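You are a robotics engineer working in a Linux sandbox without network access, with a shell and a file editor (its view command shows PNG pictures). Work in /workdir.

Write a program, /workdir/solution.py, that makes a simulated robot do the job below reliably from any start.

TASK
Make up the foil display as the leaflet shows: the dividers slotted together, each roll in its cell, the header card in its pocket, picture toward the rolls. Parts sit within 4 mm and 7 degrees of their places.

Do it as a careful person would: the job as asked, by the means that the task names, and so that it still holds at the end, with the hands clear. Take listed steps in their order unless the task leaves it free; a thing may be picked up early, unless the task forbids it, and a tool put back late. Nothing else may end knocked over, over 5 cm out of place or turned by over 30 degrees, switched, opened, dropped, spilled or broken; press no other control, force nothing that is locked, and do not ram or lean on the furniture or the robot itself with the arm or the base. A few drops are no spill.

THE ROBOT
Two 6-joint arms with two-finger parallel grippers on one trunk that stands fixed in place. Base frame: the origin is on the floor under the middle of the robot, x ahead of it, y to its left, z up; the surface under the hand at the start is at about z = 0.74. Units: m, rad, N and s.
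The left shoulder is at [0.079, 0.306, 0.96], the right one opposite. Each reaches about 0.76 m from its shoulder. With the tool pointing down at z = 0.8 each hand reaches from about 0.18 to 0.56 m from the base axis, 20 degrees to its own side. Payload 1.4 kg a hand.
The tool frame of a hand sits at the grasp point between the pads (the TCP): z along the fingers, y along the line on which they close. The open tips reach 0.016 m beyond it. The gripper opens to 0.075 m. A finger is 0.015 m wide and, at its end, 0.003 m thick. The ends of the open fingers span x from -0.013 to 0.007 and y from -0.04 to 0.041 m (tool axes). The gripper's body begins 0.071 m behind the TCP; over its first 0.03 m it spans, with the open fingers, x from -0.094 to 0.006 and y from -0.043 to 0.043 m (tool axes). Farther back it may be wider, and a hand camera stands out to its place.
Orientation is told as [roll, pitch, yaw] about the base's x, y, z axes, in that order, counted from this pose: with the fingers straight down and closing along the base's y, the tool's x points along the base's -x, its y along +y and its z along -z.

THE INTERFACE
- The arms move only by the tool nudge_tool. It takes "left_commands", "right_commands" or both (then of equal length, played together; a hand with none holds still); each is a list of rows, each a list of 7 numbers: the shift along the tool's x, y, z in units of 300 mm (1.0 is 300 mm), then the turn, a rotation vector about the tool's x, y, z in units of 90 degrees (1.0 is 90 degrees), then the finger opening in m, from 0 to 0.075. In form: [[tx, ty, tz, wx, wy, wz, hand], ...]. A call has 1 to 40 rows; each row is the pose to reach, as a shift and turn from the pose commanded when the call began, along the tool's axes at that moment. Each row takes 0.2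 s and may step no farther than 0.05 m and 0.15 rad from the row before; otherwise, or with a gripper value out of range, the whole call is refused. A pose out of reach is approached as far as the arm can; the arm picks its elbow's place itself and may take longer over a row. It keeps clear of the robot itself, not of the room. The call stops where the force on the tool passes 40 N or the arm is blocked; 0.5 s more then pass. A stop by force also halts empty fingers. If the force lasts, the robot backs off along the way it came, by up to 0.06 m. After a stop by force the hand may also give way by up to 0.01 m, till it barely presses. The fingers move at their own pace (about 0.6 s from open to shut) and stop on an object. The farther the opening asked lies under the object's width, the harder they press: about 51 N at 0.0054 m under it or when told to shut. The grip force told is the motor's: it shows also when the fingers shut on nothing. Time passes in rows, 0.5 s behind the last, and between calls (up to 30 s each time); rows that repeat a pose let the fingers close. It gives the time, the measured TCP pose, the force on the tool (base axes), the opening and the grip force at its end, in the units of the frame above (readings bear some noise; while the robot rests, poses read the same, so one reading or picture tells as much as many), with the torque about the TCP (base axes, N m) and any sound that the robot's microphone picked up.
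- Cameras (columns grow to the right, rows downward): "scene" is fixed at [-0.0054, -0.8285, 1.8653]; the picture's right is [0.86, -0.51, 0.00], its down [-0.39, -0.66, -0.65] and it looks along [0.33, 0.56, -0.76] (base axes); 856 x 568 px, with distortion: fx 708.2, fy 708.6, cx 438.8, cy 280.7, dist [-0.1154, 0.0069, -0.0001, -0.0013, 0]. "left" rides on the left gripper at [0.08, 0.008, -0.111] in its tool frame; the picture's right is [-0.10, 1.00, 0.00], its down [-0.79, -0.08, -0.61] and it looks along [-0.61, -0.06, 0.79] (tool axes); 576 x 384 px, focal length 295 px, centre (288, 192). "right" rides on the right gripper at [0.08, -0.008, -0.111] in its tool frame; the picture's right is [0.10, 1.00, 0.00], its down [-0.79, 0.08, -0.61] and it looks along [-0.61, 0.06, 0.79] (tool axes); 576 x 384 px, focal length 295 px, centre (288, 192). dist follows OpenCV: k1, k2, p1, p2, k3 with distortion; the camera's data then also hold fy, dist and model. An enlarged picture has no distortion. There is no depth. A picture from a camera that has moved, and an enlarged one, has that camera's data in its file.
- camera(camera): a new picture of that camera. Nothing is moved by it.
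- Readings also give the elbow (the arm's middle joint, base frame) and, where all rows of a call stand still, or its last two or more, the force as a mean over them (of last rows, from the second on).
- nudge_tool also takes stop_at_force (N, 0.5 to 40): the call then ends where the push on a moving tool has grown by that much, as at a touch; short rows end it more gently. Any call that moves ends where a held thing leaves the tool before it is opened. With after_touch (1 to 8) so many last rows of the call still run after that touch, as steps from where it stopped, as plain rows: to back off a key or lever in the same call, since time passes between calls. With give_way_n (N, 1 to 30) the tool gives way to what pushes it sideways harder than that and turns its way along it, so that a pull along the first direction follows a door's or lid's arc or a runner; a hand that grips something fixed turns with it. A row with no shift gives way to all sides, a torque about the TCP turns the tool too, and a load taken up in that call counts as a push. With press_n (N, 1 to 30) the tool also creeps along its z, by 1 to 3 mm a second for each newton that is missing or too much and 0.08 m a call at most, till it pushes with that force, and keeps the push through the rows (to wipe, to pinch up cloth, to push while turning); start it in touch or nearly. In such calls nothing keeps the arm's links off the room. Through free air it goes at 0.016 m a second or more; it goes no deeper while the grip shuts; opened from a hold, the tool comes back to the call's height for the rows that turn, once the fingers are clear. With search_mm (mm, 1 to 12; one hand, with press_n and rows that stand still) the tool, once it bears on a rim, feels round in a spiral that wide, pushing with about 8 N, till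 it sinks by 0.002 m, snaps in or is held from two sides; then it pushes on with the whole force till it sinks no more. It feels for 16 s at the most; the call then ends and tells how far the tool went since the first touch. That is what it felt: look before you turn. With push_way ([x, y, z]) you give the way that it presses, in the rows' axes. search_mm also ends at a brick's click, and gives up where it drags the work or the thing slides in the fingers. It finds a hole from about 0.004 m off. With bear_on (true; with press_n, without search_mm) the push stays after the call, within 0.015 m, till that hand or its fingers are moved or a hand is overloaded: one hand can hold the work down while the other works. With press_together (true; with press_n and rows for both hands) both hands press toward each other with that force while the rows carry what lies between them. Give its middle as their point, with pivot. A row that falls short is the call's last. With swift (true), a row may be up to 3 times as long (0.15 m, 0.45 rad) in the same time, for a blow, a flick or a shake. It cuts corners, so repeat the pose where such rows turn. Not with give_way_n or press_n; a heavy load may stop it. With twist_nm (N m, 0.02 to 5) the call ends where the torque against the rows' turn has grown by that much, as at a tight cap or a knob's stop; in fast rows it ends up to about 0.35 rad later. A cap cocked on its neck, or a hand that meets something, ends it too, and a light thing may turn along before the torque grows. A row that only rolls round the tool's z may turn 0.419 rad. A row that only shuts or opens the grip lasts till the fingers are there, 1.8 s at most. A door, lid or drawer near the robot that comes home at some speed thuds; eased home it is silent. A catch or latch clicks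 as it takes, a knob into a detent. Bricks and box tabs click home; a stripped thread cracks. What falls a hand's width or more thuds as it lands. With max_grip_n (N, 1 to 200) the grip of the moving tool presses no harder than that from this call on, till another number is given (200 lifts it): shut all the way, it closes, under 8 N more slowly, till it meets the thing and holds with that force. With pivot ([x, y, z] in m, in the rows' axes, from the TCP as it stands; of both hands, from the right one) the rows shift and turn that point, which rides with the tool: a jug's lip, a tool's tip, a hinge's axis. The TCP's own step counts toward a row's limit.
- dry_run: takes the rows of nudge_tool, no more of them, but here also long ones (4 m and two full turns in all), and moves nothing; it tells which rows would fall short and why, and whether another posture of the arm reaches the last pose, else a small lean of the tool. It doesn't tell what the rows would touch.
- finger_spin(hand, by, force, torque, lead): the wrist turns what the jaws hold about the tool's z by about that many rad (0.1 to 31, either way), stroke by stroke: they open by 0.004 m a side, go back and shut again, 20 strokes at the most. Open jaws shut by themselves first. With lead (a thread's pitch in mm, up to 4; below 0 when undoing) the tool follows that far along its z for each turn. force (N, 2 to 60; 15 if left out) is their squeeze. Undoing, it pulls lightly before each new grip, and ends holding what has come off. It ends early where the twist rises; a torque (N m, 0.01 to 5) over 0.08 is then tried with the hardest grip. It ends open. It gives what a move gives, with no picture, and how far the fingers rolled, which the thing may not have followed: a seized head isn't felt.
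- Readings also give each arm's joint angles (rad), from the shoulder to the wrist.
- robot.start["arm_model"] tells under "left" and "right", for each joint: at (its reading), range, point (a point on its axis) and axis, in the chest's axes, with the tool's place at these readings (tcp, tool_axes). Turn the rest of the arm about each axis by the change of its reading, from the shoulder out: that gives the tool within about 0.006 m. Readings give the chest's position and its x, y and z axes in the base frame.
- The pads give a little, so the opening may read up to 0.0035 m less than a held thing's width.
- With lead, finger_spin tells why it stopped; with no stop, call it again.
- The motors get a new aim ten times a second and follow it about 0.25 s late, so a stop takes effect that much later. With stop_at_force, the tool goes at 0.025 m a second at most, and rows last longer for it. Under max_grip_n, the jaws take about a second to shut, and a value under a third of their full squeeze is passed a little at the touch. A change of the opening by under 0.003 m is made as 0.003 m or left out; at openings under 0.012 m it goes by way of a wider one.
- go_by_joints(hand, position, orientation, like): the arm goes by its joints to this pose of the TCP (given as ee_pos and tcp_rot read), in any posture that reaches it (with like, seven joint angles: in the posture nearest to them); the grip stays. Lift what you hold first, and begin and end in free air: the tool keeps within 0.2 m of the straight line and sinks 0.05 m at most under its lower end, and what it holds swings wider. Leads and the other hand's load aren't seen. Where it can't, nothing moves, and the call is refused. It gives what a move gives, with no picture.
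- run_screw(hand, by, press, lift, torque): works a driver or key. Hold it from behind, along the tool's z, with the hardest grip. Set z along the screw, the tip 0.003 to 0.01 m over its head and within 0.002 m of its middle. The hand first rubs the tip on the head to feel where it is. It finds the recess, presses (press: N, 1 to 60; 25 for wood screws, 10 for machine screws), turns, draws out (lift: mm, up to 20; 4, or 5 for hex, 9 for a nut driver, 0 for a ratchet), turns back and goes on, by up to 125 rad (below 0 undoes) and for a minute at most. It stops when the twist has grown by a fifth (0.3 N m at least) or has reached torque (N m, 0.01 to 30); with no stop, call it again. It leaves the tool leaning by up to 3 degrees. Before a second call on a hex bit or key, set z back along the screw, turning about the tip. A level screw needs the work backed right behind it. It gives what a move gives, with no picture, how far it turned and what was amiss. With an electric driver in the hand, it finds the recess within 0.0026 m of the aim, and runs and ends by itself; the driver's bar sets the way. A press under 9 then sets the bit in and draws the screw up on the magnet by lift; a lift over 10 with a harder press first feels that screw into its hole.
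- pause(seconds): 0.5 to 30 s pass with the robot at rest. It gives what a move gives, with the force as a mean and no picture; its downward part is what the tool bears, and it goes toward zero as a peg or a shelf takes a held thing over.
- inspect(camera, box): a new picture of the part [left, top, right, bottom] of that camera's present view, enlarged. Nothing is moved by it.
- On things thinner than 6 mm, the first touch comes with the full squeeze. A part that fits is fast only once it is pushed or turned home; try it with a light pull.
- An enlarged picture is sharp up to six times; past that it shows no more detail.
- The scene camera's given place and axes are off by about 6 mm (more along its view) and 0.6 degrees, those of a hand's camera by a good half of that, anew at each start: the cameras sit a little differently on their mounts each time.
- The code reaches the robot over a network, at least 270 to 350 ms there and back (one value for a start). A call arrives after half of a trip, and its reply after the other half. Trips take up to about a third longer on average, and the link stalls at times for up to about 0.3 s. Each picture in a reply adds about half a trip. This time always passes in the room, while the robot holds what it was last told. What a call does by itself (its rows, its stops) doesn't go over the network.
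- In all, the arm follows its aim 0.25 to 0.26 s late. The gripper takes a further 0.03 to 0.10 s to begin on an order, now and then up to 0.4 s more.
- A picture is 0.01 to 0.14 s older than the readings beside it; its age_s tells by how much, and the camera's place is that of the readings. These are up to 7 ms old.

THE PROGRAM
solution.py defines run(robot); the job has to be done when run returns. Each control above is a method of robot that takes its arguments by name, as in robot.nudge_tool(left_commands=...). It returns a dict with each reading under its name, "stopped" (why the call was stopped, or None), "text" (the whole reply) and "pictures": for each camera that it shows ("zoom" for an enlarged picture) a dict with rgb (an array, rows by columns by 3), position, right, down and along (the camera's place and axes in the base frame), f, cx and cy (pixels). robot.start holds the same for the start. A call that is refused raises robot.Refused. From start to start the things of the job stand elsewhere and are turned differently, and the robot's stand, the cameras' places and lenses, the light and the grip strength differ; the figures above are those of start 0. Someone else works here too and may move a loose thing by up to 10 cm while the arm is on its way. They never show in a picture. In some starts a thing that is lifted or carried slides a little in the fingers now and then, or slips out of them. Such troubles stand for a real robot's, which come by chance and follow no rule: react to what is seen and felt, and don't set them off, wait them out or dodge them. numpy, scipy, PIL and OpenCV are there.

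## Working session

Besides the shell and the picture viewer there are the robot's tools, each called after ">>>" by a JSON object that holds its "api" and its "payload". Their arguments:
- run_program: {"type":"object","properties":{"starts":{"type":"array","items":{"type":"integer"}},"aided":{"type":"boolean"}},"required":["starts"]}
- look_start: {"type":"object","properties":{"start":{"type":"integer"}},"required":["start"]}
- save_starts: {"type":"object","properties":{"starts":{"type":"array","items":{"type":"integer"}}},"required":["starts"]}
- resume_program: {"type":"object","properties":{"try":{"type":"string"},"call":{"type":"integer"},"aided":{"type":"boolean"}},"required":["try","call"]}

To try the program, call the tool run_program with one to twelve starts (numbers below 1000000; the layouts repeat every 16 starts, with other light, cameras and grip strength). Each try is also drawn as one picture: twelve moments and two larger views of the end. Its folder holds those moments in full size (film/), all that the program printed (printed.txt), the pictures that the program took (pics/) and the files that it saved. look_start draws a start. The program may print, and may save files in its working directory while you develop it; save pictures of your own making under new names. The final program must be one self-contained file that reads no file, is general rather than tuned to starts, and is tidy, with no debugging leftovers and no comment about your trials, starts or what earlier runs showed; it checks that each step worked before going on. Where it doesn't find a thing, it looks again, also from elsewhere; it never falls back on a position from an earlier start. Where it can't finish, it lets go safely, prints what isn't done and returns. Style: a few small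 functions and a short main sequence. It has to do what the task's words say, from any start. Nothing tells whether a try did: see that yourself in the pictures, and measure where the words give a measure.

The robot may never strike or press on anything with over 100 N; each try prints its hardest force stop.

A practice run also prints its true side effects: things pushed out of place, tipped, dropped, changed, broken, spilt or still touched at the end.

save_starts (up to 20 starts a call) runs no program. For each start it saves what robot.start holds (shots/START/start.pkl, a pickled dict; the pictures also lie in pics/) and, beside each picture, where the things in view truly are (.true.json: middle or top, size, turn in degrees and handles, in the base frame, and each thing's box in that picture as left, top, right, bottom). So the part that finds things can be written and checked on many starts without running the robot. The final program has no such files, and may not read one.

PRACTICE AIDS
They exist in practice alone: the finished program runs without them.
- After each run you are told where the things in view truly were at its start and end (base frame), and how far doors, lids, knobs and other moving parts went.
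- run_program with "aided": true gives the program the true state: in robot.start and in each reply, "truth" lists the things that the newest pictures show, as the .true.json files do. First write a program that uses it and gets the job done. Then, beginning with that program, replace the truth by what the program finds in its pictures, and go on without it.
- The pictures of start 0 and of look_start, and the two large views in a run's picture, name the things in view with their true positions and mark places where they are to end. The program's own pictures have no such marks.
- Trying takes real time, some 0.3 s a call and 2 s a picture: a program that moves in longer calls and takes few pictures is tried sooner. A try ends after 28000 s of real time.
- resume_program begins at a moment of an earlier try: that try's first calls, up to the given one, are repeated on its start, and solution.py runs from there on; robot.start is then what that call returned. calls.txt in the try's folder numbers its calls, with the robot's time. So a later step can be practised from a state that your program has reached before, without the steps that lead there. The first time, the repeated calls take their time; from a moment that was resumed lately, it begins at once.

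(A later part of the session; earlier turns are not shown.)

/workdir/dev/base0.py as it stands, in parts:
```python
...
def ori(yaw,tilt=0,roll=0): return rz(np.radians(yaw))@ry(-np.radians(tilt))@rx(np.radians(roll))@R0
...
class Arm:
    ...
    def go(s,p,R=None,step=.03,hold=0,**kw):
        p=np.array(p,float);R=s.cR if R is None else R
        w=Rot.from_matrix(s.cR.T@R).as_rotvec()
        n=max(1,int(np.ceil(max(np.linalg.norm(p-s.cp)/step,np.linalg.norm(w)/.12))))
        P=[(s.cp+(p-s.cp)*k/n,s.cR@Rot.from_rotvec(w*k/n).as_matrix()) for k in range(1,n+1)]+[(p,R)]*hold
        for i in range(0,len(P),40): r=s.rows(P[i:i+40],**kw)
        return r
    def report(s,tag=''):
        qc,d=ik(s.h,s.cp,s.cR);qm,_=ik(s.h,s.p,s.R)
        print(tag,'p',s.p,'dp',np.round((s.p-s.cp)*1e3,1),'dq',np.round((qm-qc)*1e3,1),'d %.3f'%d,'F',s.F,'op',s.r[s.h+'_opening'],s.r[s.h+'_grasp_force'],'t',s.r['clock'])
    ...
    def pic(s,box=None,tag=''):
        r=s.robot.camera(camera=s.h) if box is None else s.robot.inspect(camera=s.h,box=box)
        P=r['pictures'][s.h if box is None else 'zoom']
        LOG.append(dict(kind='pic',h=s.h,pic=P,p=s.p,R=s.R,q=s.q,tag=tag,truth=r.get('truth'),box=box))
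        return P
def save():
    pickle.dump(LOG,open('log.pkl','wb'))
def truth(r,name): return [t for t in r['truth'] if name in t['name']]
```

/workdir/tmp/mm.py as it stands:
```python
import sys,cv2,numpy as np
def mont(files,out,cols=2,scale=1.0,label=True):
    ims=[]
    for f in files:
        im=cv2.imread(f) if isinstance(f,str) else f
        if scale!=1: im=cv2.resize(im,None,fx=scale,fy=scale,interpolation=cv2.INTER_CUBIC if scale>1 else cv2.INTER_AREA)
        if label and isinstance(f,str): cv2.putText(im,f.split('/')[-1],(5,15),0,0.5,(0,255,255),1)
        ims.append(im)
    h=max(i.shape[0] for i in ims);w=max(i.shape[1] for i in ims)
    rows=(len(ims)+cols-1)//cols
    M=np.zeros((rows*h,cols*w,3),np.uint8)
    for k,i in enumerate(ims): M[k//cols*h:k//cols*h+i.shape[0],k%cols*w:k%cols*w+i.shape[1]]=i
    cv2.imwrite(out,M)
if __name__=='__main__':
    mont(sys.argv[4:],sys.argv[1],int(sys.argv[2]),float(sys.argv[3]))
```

```bash
cd /workdir; head -42 runs/004_start6/printed.txt | cut -c1-130; ls runs/004_start6/pics | grep png | tr '\n' ' '; python3 tmp/mm.py tmp/a.png 3 1 $(ls runs/004_start6/pics/*_left.png | tail -n +2)
```

```text
 p [0.3009 0.25   0.9601] dp [0.9 0.  0.1] dq [  1.3  -1.2  -0.   -4.4  -2.9 -21.7] d 0.362 F [-2.   0.2 -1.1] op 0.0751 0.1 t 1.9
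 p [0.3485 0.1487 0.9219] dp [-1.5 -1.3  1.9] dq [ 1.1 -2.  -4.5  8.5 -3.  22.7] d 0.404 F [-2.2  0.6 -0.9] op 0.0751 0.1 t 3.8
 p [0.4246 0.0595 0.8801] dp [ 4.6 -0.5  0.1] dq [ -4.8 -11.2  15.7 -29.5  -2.4  -9.4] d 0.484 F [-3.3  2.2  0. ] op 0.0751 0.1 t 
 p [0.4218 0.0608 0.8801] dp [1.8 0.8 0.1] dq [ -3.7  -6.4   9.7 -12.3  -2.1  -9.3] d 0.484 F [-3.4  1.9 -0.3] op 0.0751 0.1 t 8.4
0 1 p [0.4246 0.0604 0.8802] dp [2.6 0.4 0.2] dq [ -4.1  -4.2   4.9 -11.7  -2.2  -7.7] d 0.486 F [-2.6  1.6 -0.1] op 0.0751 0.1 t 
0 1 p [0.4256 0.06   0.8805] dp [1.6 0.  0.5] dq [ -2.3  -7.9  10.6 -13.6  -2.2  -5.8] d 0.487 F [-4.   2.4 -0.5] op 0.0751 0.1 t 
0 1 p [0.4278 0.0597 0.8798] dp [ 1.8 -0.3 -0.2] dq [ -2.1  -6.    9.9 -14.9  -2.2  -3.7] d 0.489 F [-3.7  2.9 -1.4] op 0.0751 0.0
0 1 p [0.4286 0.0597 0.8799] dp [ 0.6 -0.3 -0.1] dq [ -0.8  -9.4  16.1 -15.7  -2.1  -2.3] d 0.490 F [-3.3  2.4  0.1] op 0.0751 0.0
0 1 p [0.4309 0.0594 0.8802] dp [ 0.9 -0.6  0.2] dq [  0.1 -10.1  15.9 -16.8  -0.2  -1.5] d 0.492 F [-4.8  3.5 -0.3] op 0.0751 0.0
0 1 p [0.4331 0.0598 0.8805] dp [ 1.1 -0.2  0.5] dq [ -1.   -9.   13.  -14.   -0.2  -0.6] d 0.493 F [-3.4  2.3 -0.8] op 0.0751 0.1
0 -1 p [0.4318 0.0598 0.8806] dp [ 1.8 -0.2  0.6] dq [-1.8 -0.3 -3.  -3.7 -0.1 -1.3] d 0.492 F [ 1.  -0.9  0.5] op 0.0751 0.1 t 16
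0 -1 p [0.4279 0.0608 0.8776] dp [-0.1  0.8 -2.4] dq [-1.8 10.4 -8.1  6.7 -1.8 -3.4] d 0.490 F [ 4.4 -3.3 -0.3] op 0.0751 0.1 t 17
0 -1 p [0.4249 0.061  0.8771] dp [-1.1  1.  -2.9] dq [-0.8 11.9 -7.8  9.9 -1.8 -4.4] d 0.489 F [ 3.7 -3.   0.4] op 0.0751 0.0 t 18
0 -1 p [0.4228 0.0614 0.8771] dp [-1.2  1.4 -2.9] dq [-1.4 10.  -4.1  8.2 -1.8 -4.9] d 0.487 F [ 4.7 -2.7  0.3] op 0.0751 0.0 t 19
0 -1 p [0.4204 0.0619 0.8769] dp [-1.6  1.9 -3.1] dq [-1.6  6.3  3.3  4.4 -1.8 -7.2] d 0.486 F [ 3.5 -2.5  0. ] op 0.0751 0.2 t 20
0 -1 p [0.418  0.061  0.8779] dp [-2.   1.  -2.1] dq [ 0.5  7.1 -2.   8.9 -1.9 -5.1] d 0.484 F [ 4.3 -2.7  0.7] op 0.0751 0.1 t 22
1 1 p [0.4183 0.0623 0.8775] dp [-1.7  0.3 -2.5] dq [ 0.9  8.1 -2.5  6.5 -1.9 -0.7] d 0.483 F [ 4.2 -2.5  0.4] op 0.0751 0.0 t 23.
1 1 p [0.4184 0.0641 0.8787] dp [-1.6  0.1 -1.3] dq [ 0.9  8.9 -8.7 11.8 -1.9  2.3] d 0.482 F [ 3.7 -3.   0. ] op 0.0751 0.0 t 24.
1 1 p [0.418  0.0662 0.8771] dp [-2.   0.2 -2.9] dq [ 0.8  9.7 -3.5  7.8 -1.9  6.2] d 0.481 F [ 3.8 -2.5 -0.6] op 0.0751 0.1 t 25.
1 1 p [0.4182 0.0682 0.8783] dp [-1.8  0.2 -1.7] dq [ 0.3  7.6 -4.8  9.2 -1.9  8.7] d 0.480 F [ 3.2 -1.4 -0.1] op 0.0751 0.2 t 26.
1 1 p [0.4176 0.071  0.8784] dp [-2.4  1.  -1.6] dq [-0.8  5.1 -0.2  9.2 -1.8 11.6] d 0.479 F [ 4.  -2.3 -0.4] op 0.0751 0.1 t 27.
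1 1 p [0.4183 0.0716 0.8785] dp [-1.7 -0.4 -1.5] dq [ 1.   9.7 -9.3 11.6 -1.8 11.5] d 0.478 F [ 4.2 -2.8  0.2] op 0.0751 0.0 t 28.
1 -1 p [0.4174 0.0708 0.8777] dp [-2.6  0.8 -2.3] dq [ 0.   2.4  7.1  2.6 -1.8  9.4] d 0.479 F [2.  0.6 1.2] op 0.0751 0.1 t 29.6
1 -1 p [0.4215 0.0669 0.8812] dp [ 1.5 -1.1  1.2] dq [-1.   2.  -9.4  1.4 -2.1  4.4] d 0.480 F [-3.9  1.9  0.3] op 0.0751 0.0 t 30
1 -1 p [0.421  0.0659 0.8812] dp [ 1.  -0.1  1.2] dq [-2.  -4.7  2.5 -4.8 -2.1  1.4] d 0.481 F [-3.1  2.   0.3] op 0.0751 0.0 t 31
1 -1 p [0.4226 0.0636 0.8814] dp [ 2.6 -0.4  1.4] dq [-3.2 -1.7 -4.3 -5.  -2.2 -1.8] d 0.482 F [-3.2  2.4 -1.3] op 0.0751 0.2 t 33
1 -1 p [0.4221 0.0619 0.8813] dp [ 2.1 -0.1  1.3] dq [-2.7 -2.3 -2.5 -4.1 -2.1 -6.3] d 0.483 F [-4.1  2.6 -0.4] op 0.0751 0.1 t 34
1 -1 p [0.4211 0.0603 0.8815] dp [1.1 0.3 1.5] dq [-1.9 -8.4  7.8 -8.3 -2.1 -8.5] d 0.484 F [-3.8  2.3  0.2] op 0.0751 0.0 t 35.0
2 1 p [0.42   0.0604 0.8822] dp [0.  0.4 0.2] dq [ -0.7  -8.3  13.4 -10.   -2.1  -8.3] d 0.485 F [-3.   1.8 -1. ] op 0.0751 0.1 t 
2 1 p [0.4223 0.0591 0.8856] dp [ 2.3 -0.9  1.6] dq [-1.2 -0.  -8.  -1.9 -2.1 -7.8] d 0.485 F [-2.6  2.9 -0.3] op 0.0751 0.0 t 37.
2 1 p [0.421  0.0597 0.8864] dp [ 1.  -0.3  0.4] dq [-0.8 -2.6  2.2 -5.5 -2.1 -7.3] d 0.486 F [-2.2  1.9 -0.8] op 0.0751 0.1 t 38.
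2 1 p [0.421  0.0594 0.8875] dp [ 1.  -0.6 -0.5] dq [-0.2 -1.7  3.9 -8.3 -2.1 -6.8] d 0.487 F [-3.3  1.8 -0.8] op 0.0751 0.1 t 39.
2 1 p [0.4213 0.0591 0.89  ] dp [ 1.3 -0.9  0. ] dq [  0.   -3.5   4.8 -10.3  -2.1  -7.6] d 0.487 F [ 1.2 -0.7  0.2] op 0.0751 0.1
2 1 p [0.422  0.0585 0.8931] dp [ 2.  -1.5  1.1] dq [  0.3   2.3 -10.1  -1.2  -2.1  -7.3] d 0.488 F [-4.4  3.3  0. ] op 0.0751 0.1
2 -1 p [0.4215 0.0595 0.8925] dp [ 1.5 -0.5  2.5] dq [ -1.1   2.3 -15.    7.7  -2.1  -6.7] d 0.487 F [0.6 0.7 0.7] op 0.0751 0.1 t
2 -1 p [0.4194 0.061  0.889 ] dp [-0.6  1.   1. ] dq [-1.3  0.9 -4.8  8.9 -1.9 -5.9] d 0.487 F [1.2 0.  0.7] op 0.0751 0.1 t 43.8
2 -1 p [0.4196 0.0605 0.8882] dp [-0.4  0.5  2.2] dq [ -0.7   2.1 -11.9  13.8  -2.   -5.3] d 0.486 F [0.5 0.1 0.9] op 0.0751 0.0 t
2 -1 p [0.4198 0.0608 0.8859] dp [-0.2  0.8  1.9] dq [ -1.5   2.  -10.5  12.5  -2.   -5.1] d 0.485 F [ 0.3 -0.7  0.8] op 0.0751 0.
2 -1 p [0.4201 0.0601 0.8845] dp [0.1 0.1 2.5] dq [ -0.5   2.8 -14.7  13.9  -2.   -6.1] d 0.485 F [-0.8  1.1  1.2] op 0.0751 0.1 t
2 -1 p [0.4202 0.061  0.8823] dp [0.2 1.  2.3] dq [ -2.3   3.1 -14.1  15.   -2.   -5.9] d 0.484 F [0.1 0.4 0.6] op 0.0751 0.0 t 48
 p [0.4492 0.0112 0.8596] dp [13.2 -8.8 -0.4] dq [  0.6  -3.5  -1.3 -63.1   4.4  -8. ] d 0.512 F [-3.   1.8 -0.8] op 0.0024 0.1 t 
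 p [0.4326 0.0228 0.8571] dp [-3.4  2.8 -2.9] dq [-1.1  8.1 -3.  12.6 -3.  30.1] d 0.474 F [ 3.  -2.7 -0.6] op 0.0024 0.0 t 54.3
000_left.png 000_right.png 000_scene.png 003_left.png 006_left.png 053_left.png 055_left.png 058_left.png 060_left.png 063_left.png 065_left.png 068_left.png 069_scene.png 
```

View /workdir/tmp/a.png

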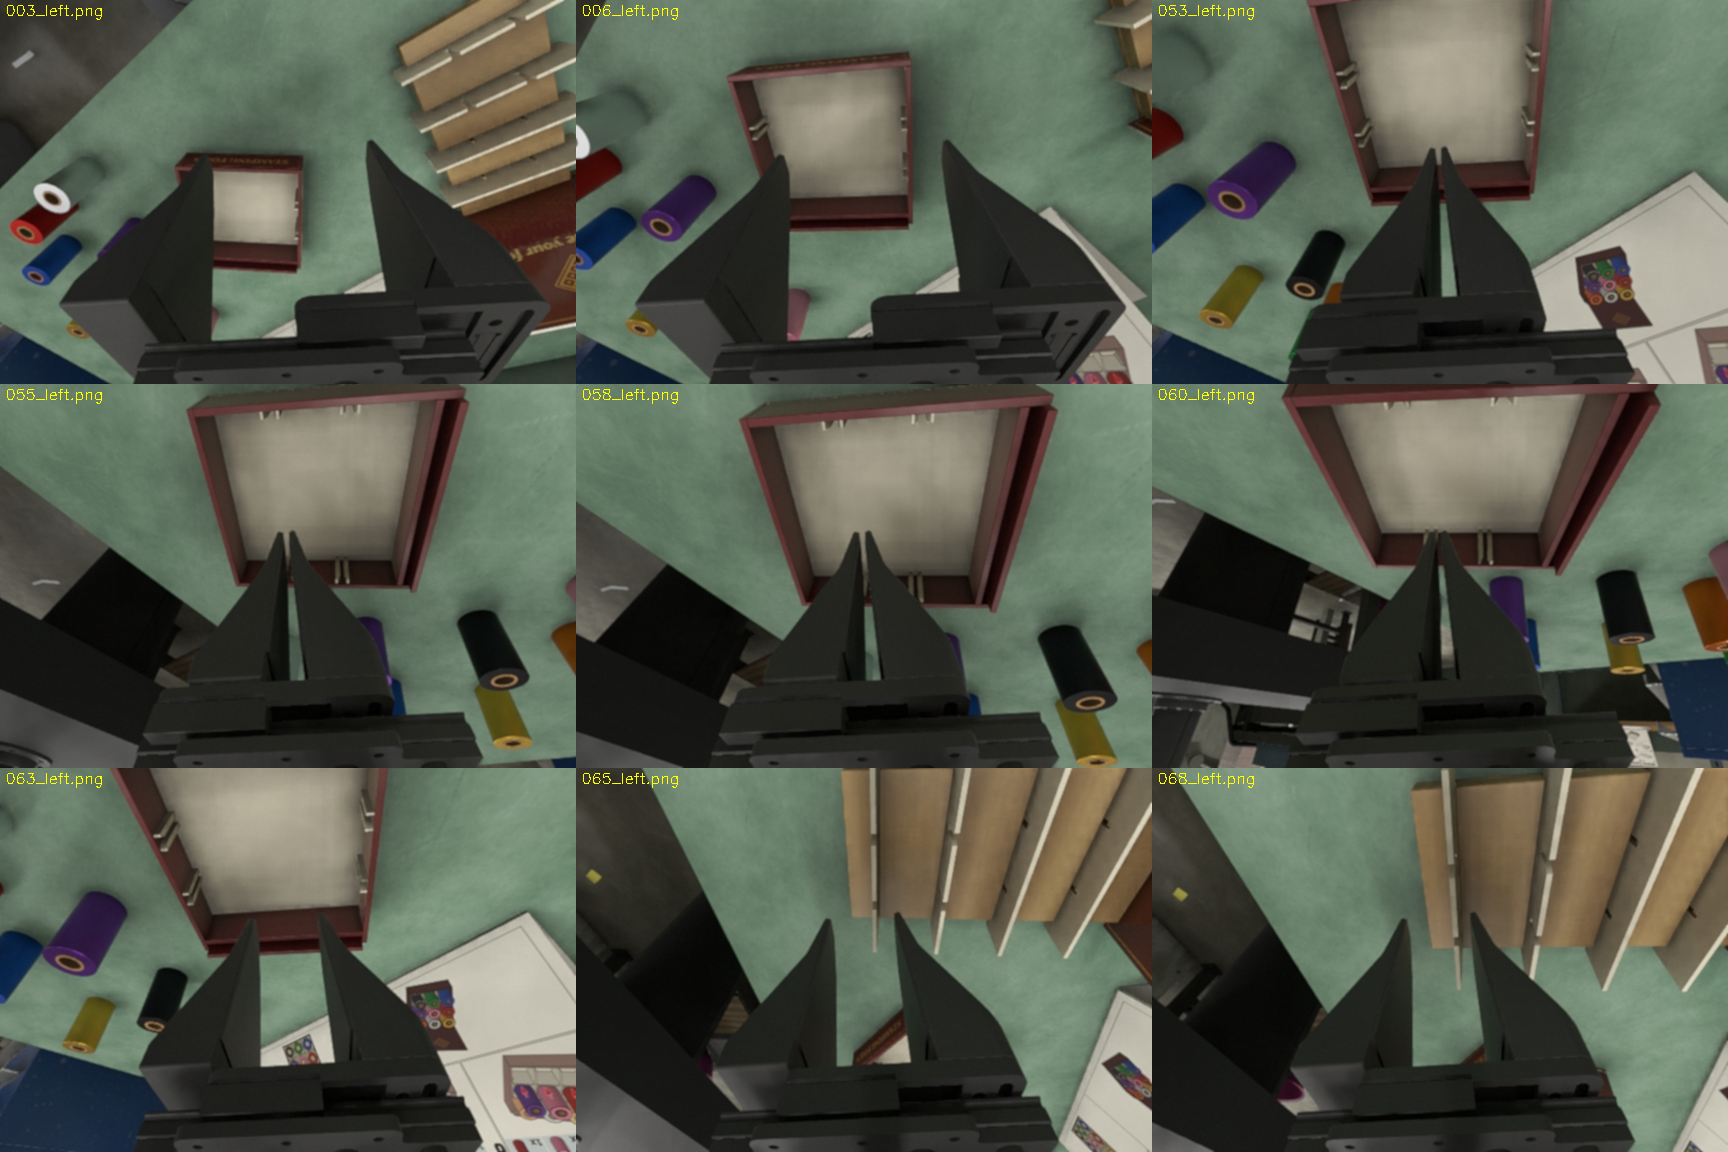

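```bash
cd /workdir; cat > dev/e2.py <<'E'
def proj(P,X):
    d=np.array(X)-P['position'];z=d@P['along']
    return np.stack([P['cx']+P['f']*(d@P['right'])/z,P['cy']+P['f']*(d@P['down'])/z],-1)
def run(robot):
    L=Arm(robot,'left')
    b=np.array([0.436,0.02])
    L.open=0.075
    L.go([.30,.25,.96])
    def quad(P,c,w):
        for dx in(-1,0):
            for dy in (-1,0):
                x0=int(np.clip(c[0]+dx*w*.9-0.05*w,0,576-w));y0=int(np.clip(c[1]+dy*w*.6,0,384-w*2//3))
                L.pic([x0,y0,x0+w,y0+w*2//3])
    for yaw,p,tilt in((-34,[.40,.045,.87],-10),(-124,[.45,.04,.86],0),(-80,[.425,.08,.84],0)):
        L.go(p,ori(yaw,tilt),hold=2);L.report();P=L.pic()
        c=proj(P,[.436,.02,.765]);print(c)
        w=320;x0=int(np.clip(c[0]-w/2,0,576-w));y0=int(np.clip(c[1]-w/3,0,384-w*2//3))
        L.pic([x0,y0,x0+w,y0+w*2//3])
        quad(P,c,168)
    L.go([.35,.2,.88],ori(-30))
    L.go([.35,.29,.83],ori(-3,15),hold=2);P=L.pic();c=proj(P,[.391,.29,.77]);print(c)
    L.pic([int(c[0])-150,max(0,int(c[1])-100),int(c[0])+150,max(0,int(c[1])-100)+200]);quad(P,c,132)
    L.go([.40,.29,.87],ori(-93,0),hold=2);P=L.pic()
    L.go([.42,.32,.86],ori(-93,0),hold=2);P=L.pic();c=proj(P,[.42,.29,.77]);print(c);quad(P,c,168)
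    L.open=0
    L.go([.4135,.288,.83],ori(-93,0),hold=3);L.report()
    L.go([.4135,.288,.785],hold=1);L.report()
    for k in range(8):
        r=L.go(L.cp+[-.011,0,0],step=.005);L.report()
    print(truth(r,'rest'),truth(r,'divider'))
    L.go(L.cp+[.01,0,0]);L.go(L.cp+[0,0,.08])
    L.go([.42,.03,.86],ori(-124,0),hold=2)
    L.go([.42,.03,.78],hold=2)
    f=np.array([np.cos(np.radians(-34)),np.sin(np.radians(-34)),0])
    for k in range(11):
        r=L.go(L.cp-.011*f,step=.005);L.report()
    L.go(L.cp+.01*f);r=L.go(L.cp+[0,0,.08]);L.pic()
    save()
E
cat dev/base0.py dev/e2.py > solution.py
```

```text
(no output)
```

>>> {"api": "run_program", "payload": {"starts": [6], "aided": true}}

```text
start 6: the program ran to its end; ended at 82 s after 66 calls; force stops 0; side effects: none; picture: runs/005_start6/film.png
truly, at the start (base frame, m): display box middle [0.436, 0.02, 0.762], turned -124.0 degrees; slotted divider middle [0.391, 0.29, 0.766], turned -93.0 degrees; slotted divider middle [0.436, 0.287, 0.766], turned -93.0 degrees; slotted divider middle [0.481, 0.285, 0.766], turned -93.0 degrees; slotted divider middle [0.526, 0.282, 0.766], turned -93.0 degrees; header card middle [0.568, 0.28, 0.821], turned -93.0 degrees; gold foil roll middle [0.455, -0.321, 0.772], turned -66.0 degrees; silver foil roll middle [0.292, -0.115, 0.772], turned -105.0 degrees; orange foil roll middle [0.55, -0.245, 0.772], turned -89.0 degrees; red foil roll middle [0.302, -0.19, 0.772], turned -59.0 degrees; pink foil roll middle [0.571, -0.179, 0.772], turned -100.0 degrees; purple foil roll middle [0.385, -0.136, 0.772], turned -68.0 degrees; blue foil roll middle [0.35, -0.255, 0.772], turned -79.0 degrees; green foil roll middle [0.567, -0.316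, 0.772], turned -102.0 degrees; black foil roll middle [0.481, -0.184, 0.772], turned -116.0 degrees; small letter t block middle [0.37, 0.54, 0.752], turned -98.0 degrees
truly, at the end (base frame, m): display box middle [0.359, 0.072, 0.762], turned -120.0 degrees; slotted divider middle [0.371, 0.287, 0.766], turned -92.0 degrees; slotted divider middle [0.416, 0.286, 0.766], turned -92.0 degrees; slotted divider middle [0.461, 0.284, 0.766], turned -92.0 degrees; header card middle [0.501, 0.283, 0.821], turned -92.0 degrees; gold foil roll middle [0.455, -0.321, 0.772], turned -66.0 degrees; silver foil roll middle [0.292, -0.115, 0.772], turned -105.0 degrees; orange foil roll middle [0.55, -0.245, 0.772], turned -89.0 degrees; red foil roll middle [0.302, -0.19, 0.772], turned -59.0 degrees; pink foil roll middle [0.571, -0.179, 0.772], turned -100.0 degrees; purple foil roll middle [0.385, -0.136, 0.772], turned -68.0 degrees; blue foil roll middle [0.35, -0.255, 0.772], turned -79.0 degrees; green foil roll middle [0.567, -0.316, 0.772], turned -102.0 degrees; black foil roll middle [0.481, -0.184, 0.772], turned -116.0 degrees; slotted rest middle [0.415, 0.286, 0.749], turned -92.0 degrees; leaflet middle [0.747, -0.046, 0.873], turned -79.0 degrees
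 0.278 F [5.1 0.3 0.5] op 0.0 39.1 t 51.3
 p [0.3402 0.2939 0.7866] dp [3.7 5.9 1.6] dq [-20.5 -35.1  44.1 -64.9   4.8 -10.4] d 0.268 F [ 3.8 -0.2  1.4] op 0.0 39.0 t 52.8
 p [0.3291 0.2934 0.7862] dp [3.6 5.4 1.2] dq [-17.8 -35.2  45.8 -68.1   7.6  -7.8] d 0.257 F [ 4.8  0.3 -0.2] op 0.0 39.9 t 54.3
[{'name': 'slotted rest', 'centre': [0.416, 0.286, 0.749], 'size': [0.1, 0.22, 0.018], 'yaw': -92.0, 'tilt': 0, 'foot_top_z': [0.74, 0.758]}] [{'name': 'slotted divider', 'centre': [0.325, 0.288, 0.766], 'size': [0.124, 0.003, 0.04], 'yaw': -92.0, 'tilt': 6, 'foot_top_z': [0.746, 0.786]}, {'name': 'slotted divider', 'centre': [0.371, 0.287, 0.766], 'size': [0.124, 0.003, 0.04], 'yaw': -92.0, 'tilt': 0, 'foot_top_z': [0.746, 0.786]}, {'name': 'slotted divider', 'centre': [0.416, 0.286, 0.766], 'size': [0.124, 0.003, 0.04], 'yaw': -92.0, 'tilt': 180, 'foot_top_z': [0.746, 0.786]}, {'name': 'slotted divider', 'centre': [0.461, 0.284, 0.766], 'size': [0.124, 0.003, 0.04], 'yaw': -92.0, 'tilt': 180, 'foot_top_z': [0.746, 0.786]}]
 p [0.4049 0.0453 0.7789] dp [-6.   9.1 -1.1] dq [ -6.1 -28.4  58.6 -26.9   1.5  22.1] d 0.428 F [ 2.3 -2.4 -0.7] op 0.0 39.6 t 63.7
 p [0.3964 0.0521 0.7798] dp [-5.4  9.8 -0.2] dq [ -8.3 -28.8  54.9 -22.8   1.4  19.9] d 0.417 F [ 2.1 -2.1 -0.6] op 0.0 39.2 t 65.2
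 p [0.3897 0.057  0.7799] dp [-2.9  8.5 -0.1] dq [-10.2 -27.9  51.9 -30.9   1.2  16. ] d 0.406 F [ 2.5 -2.5 -0.9] op 0.0 39.7 t 66.7
 p [0.3807 0.0628 0.7794] dp [-2.8  8.2 -0.6] dq [ -9.8 -26.9  52.1 -34.    1.6  13.5] d 0.395 F [ 2.  -1.8 -0.3] op 0.0 39.5 t 68.1
 p [0.3706 0.0684 0.7801] dp [-3.8  7.6  0.1] dq [ -7.2 -28.7  51.5 -30.7   1.4  11. ] d 0.385 F [ 2.6 -2.1 -1.3] op 0.0 39.4 t 69.6
 p [0.3616 0.074  0.7795] dp [-3.7  7.1 -0.5] dq [ -6.  -25.4  48.2 -30.5   2.4  10.2] d 0.374 F [ 2.4 -2.  -0.1] op 0.0 39.4 t 71.0
 p [0.3526 0.0796 0.78  ] dp [-3.6  6.5  0. ] dq [ -5.2 -24.7  43.9 -27.    2.5  11. ] d 0.363 F [ 2.2 -1.6 -0.2] op 0.0 39.5 t 72.5
 p [0.3435 0.0867 0.781 ] dp [-3.5  7.5  1. ] dq [ -7.2 -28.6  45.2 -24.3   2.5   9. ] d 0.353 F [ 1.4 -1.8 -0.2] op 0.0 40.0 t 73.9
 p [0.334  0.0925 0.7811] dp [-3.9  7.1  1.1] dq [ -5.2 -29.4  45.6 -24.6   3.7   9. ] d 0.342 F [ 2.  -1.1 -1.1] op 0.0 39.7 t 75.4
 p [0.3239 0.0973 0.7794] dp [-4.9  5.8 -0.6] dq [ -0.3 -24.1  44.8 -29.1   3.8  13.9] d 0.331 F [ 2.3 -1.5 -2.7] op 0.0 39.5 t 76.9
 p [0.3151 0.1033 0.7811] dp [-4.6  5.6  1.1] dq [ -0.5 -27.4  40.7 -21.6   3.9  13.7] d 0.321 F [ 1.1 -0.9 -0.6] op 0.0 39.7 t 78.4
```

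```bash
cd /workdir; head -22 runs/005_start6/printed.txt | cut -c1-150; ls runs/005_start6/pics | grep png | tr '\n' ' '; python3 tmp/mm.py tmp/a.png 3 1 $(ls runs/005_start6/pics/*.png | grep -v 000_ | head -12); python3 tmp/mm.py tmp/b.png 3 1 $(ls runs/005_start6/pics/*.png | grep -v 000_ | tail -n +19 | head -12)
```

```text
 p [0.4174 0.0373 0.8658] dp [17.4 -7.7 -4.2] dq [ -10.5  -89.2  154.9 -186.1    3.8   25.5] d 0.509 F [-4.8  3.1 -2. ] op 0.0751 0.1 t 4.6
[286.466 140.221]
 p [0.4439 0.0526 0.8609] dp [-6.1 12.6  0.9] dq [ -9.  -53.   93.1 -38.8  11.9  24.3] d 0.472 F [ 2.6 -2.4  0.2] op 0.0751 0.0 t 12.1
[304.6707 144.3156]
 p [0.4181 0.0899 0.8402] dp [-6.9  9.9  0.2] dq [ -7.7 -49.9  87.7 -41.3   6.4   4.6] d 0.453 F [ 1.7 -0.9 -0.3] op 0.0751 0.1 t 18.3
[301.0128 199.5945]
[282.0592 167.466 ]
[308.9555 151.6528]
 p [0.4033 0.296  0.8319] dp [-10.2   8.    1.9] dq [-22.1 -43.4  55.5 -17.8  -7.5  -4.9] d 0.353 F [-0.2  1.5  1. ] op 0.0 39.9 t 40.8
 p [0.4049 0.2958 0.7868] dp [-8.6  7.8  1.8] dq [-22.8 -33.8  46.  -15.2  -8.8  -5.6] d 0.342 F [-0.1 -0.6  0.4] op 0.0 39.5 t 42.3
 p [0.3957 0.2962 0.7844] dp [-6.8  8.2 -0.6] dq [-25.  -26.1  44.9 -26.7  -8.2  -7.8] d 0.331 F [ 3.5 -0.6 -0.5] op 0.0 39.4 t 43.8
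 p [0.3925 0.2952 0.7854] dp [1.  7.2 0.4] dq [-23.2 -30.1  47.  -59.4  -2.6 -12.9] d 0.321 F [ 4.1 -0.4  0.1] op 0.0 39.4 t 45.3
 p [0.3817 0.2951 0.7858] dp [1.2 7.1 0.8] dq [-21.4 -32.3  48.5 -61.3   1.8 -14.3] d 0.310 F [ 3.7  0.  -0.1] op 0.0 38.7 t 46.7
 p [0.3712 0.2953 0.7859] dp [1.7 7.3 0.9] dq [-23.  -31.2  45.3 -59.1   2.1 -14.8] d 0.299 F [ 3.6  0.4 -0.3] op 0.0 39.5 t 48.2
 p [0.3605 0.295  0.7866] dp [2.  7.  1.6] dq [-23.1 -35.2  46.3 -60.2   2.  -12.9] d 0.289 F [ 4.4  0.6 -0.7] op 0.0 39.8 t 49.7
 p [0.3501 0.294  0.7866] dp [2.6 6.  1.6] dq [-19.9 -35.2  45.3 -62.1   3.9  -9.7] d 0.278 F [5.1 0.3 0.5] op 0.0 39.1 t 51.3
 p [0.3402 0.2939 0.7866] dp [3.7 5.9 1.6] dq [-20.5 -35.1  44.1 -64.9   4.8 -10.4] d 0.268 F [ 3.8 -0.2  1.4] op 0.0 39.0 t 52.8
 p [0.3291 0.2934 0.7862] dp [3.6 5.4 1.2] dq [-17.8 -35.2  45.8 -68.1   7.6  -7.8] d 0.257 F [ 4.8  0.3 -0.2] op 0.0 39.9 t 54.3
[{'name': 'slotted rest', 'centre': [0.416, 0.286, 0.749], 'size': [0.1, 0.22, 0.018], 'yaw': -92.0, 'tilt': 0, 'foot_top_z': [0.74, 0.758]}] [{'name'
 p [0.4049 0.0453 0.7789] dp [-6.   9.1 -1.1] dq [ -6.1 -28.4  58.6 -26.9   1.5  22.1] d 0.428 F [ 2.3 -2.4 -0.7] op 0.0 39.6 t 63.7
 p [0.3964 0.0521 0.7798] dp [-5.4  9.8 -0.2] dq [ -8.3 -28.8  54.9 -22.8   1.4  19.9] d 0.417 F [ 2.1 -2.1 -0.6] op 0.0 39.2 t 65.2
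 p [0.3897 0.057  0.7799] dp [-2.9  8.5 -0.1] dq [-10.2 -27.9  51.9 -30.9   1.2  16. ] d 0.406 F [ 2.5 -2.5 -0.9] op 0.0 39.7 t 66.7
000_left.png 000_right.png 000_scene.png 003_left.png 004_zoom.png 006_zoom.png 007_zoom.png 008_zoom.png 009_zoom.png 012_left.png 013_zoom.png 014_zoom.png 015_zoom.png 016_zoom.png 017_zoom.png 020_left.png 021_zoom.png 022_zoom.png 023_zoom.png 024_zoom.png 025_zoom.png 029_left.png 030_zoom.png 031_zoom.png 032_zoom.png 033_zoom.png 034_zoom.png 037_left.png 040_left.png 041_zoom.png 042_zoom.png 043_zoom.png 044_zoom.png 079_left.png 
```

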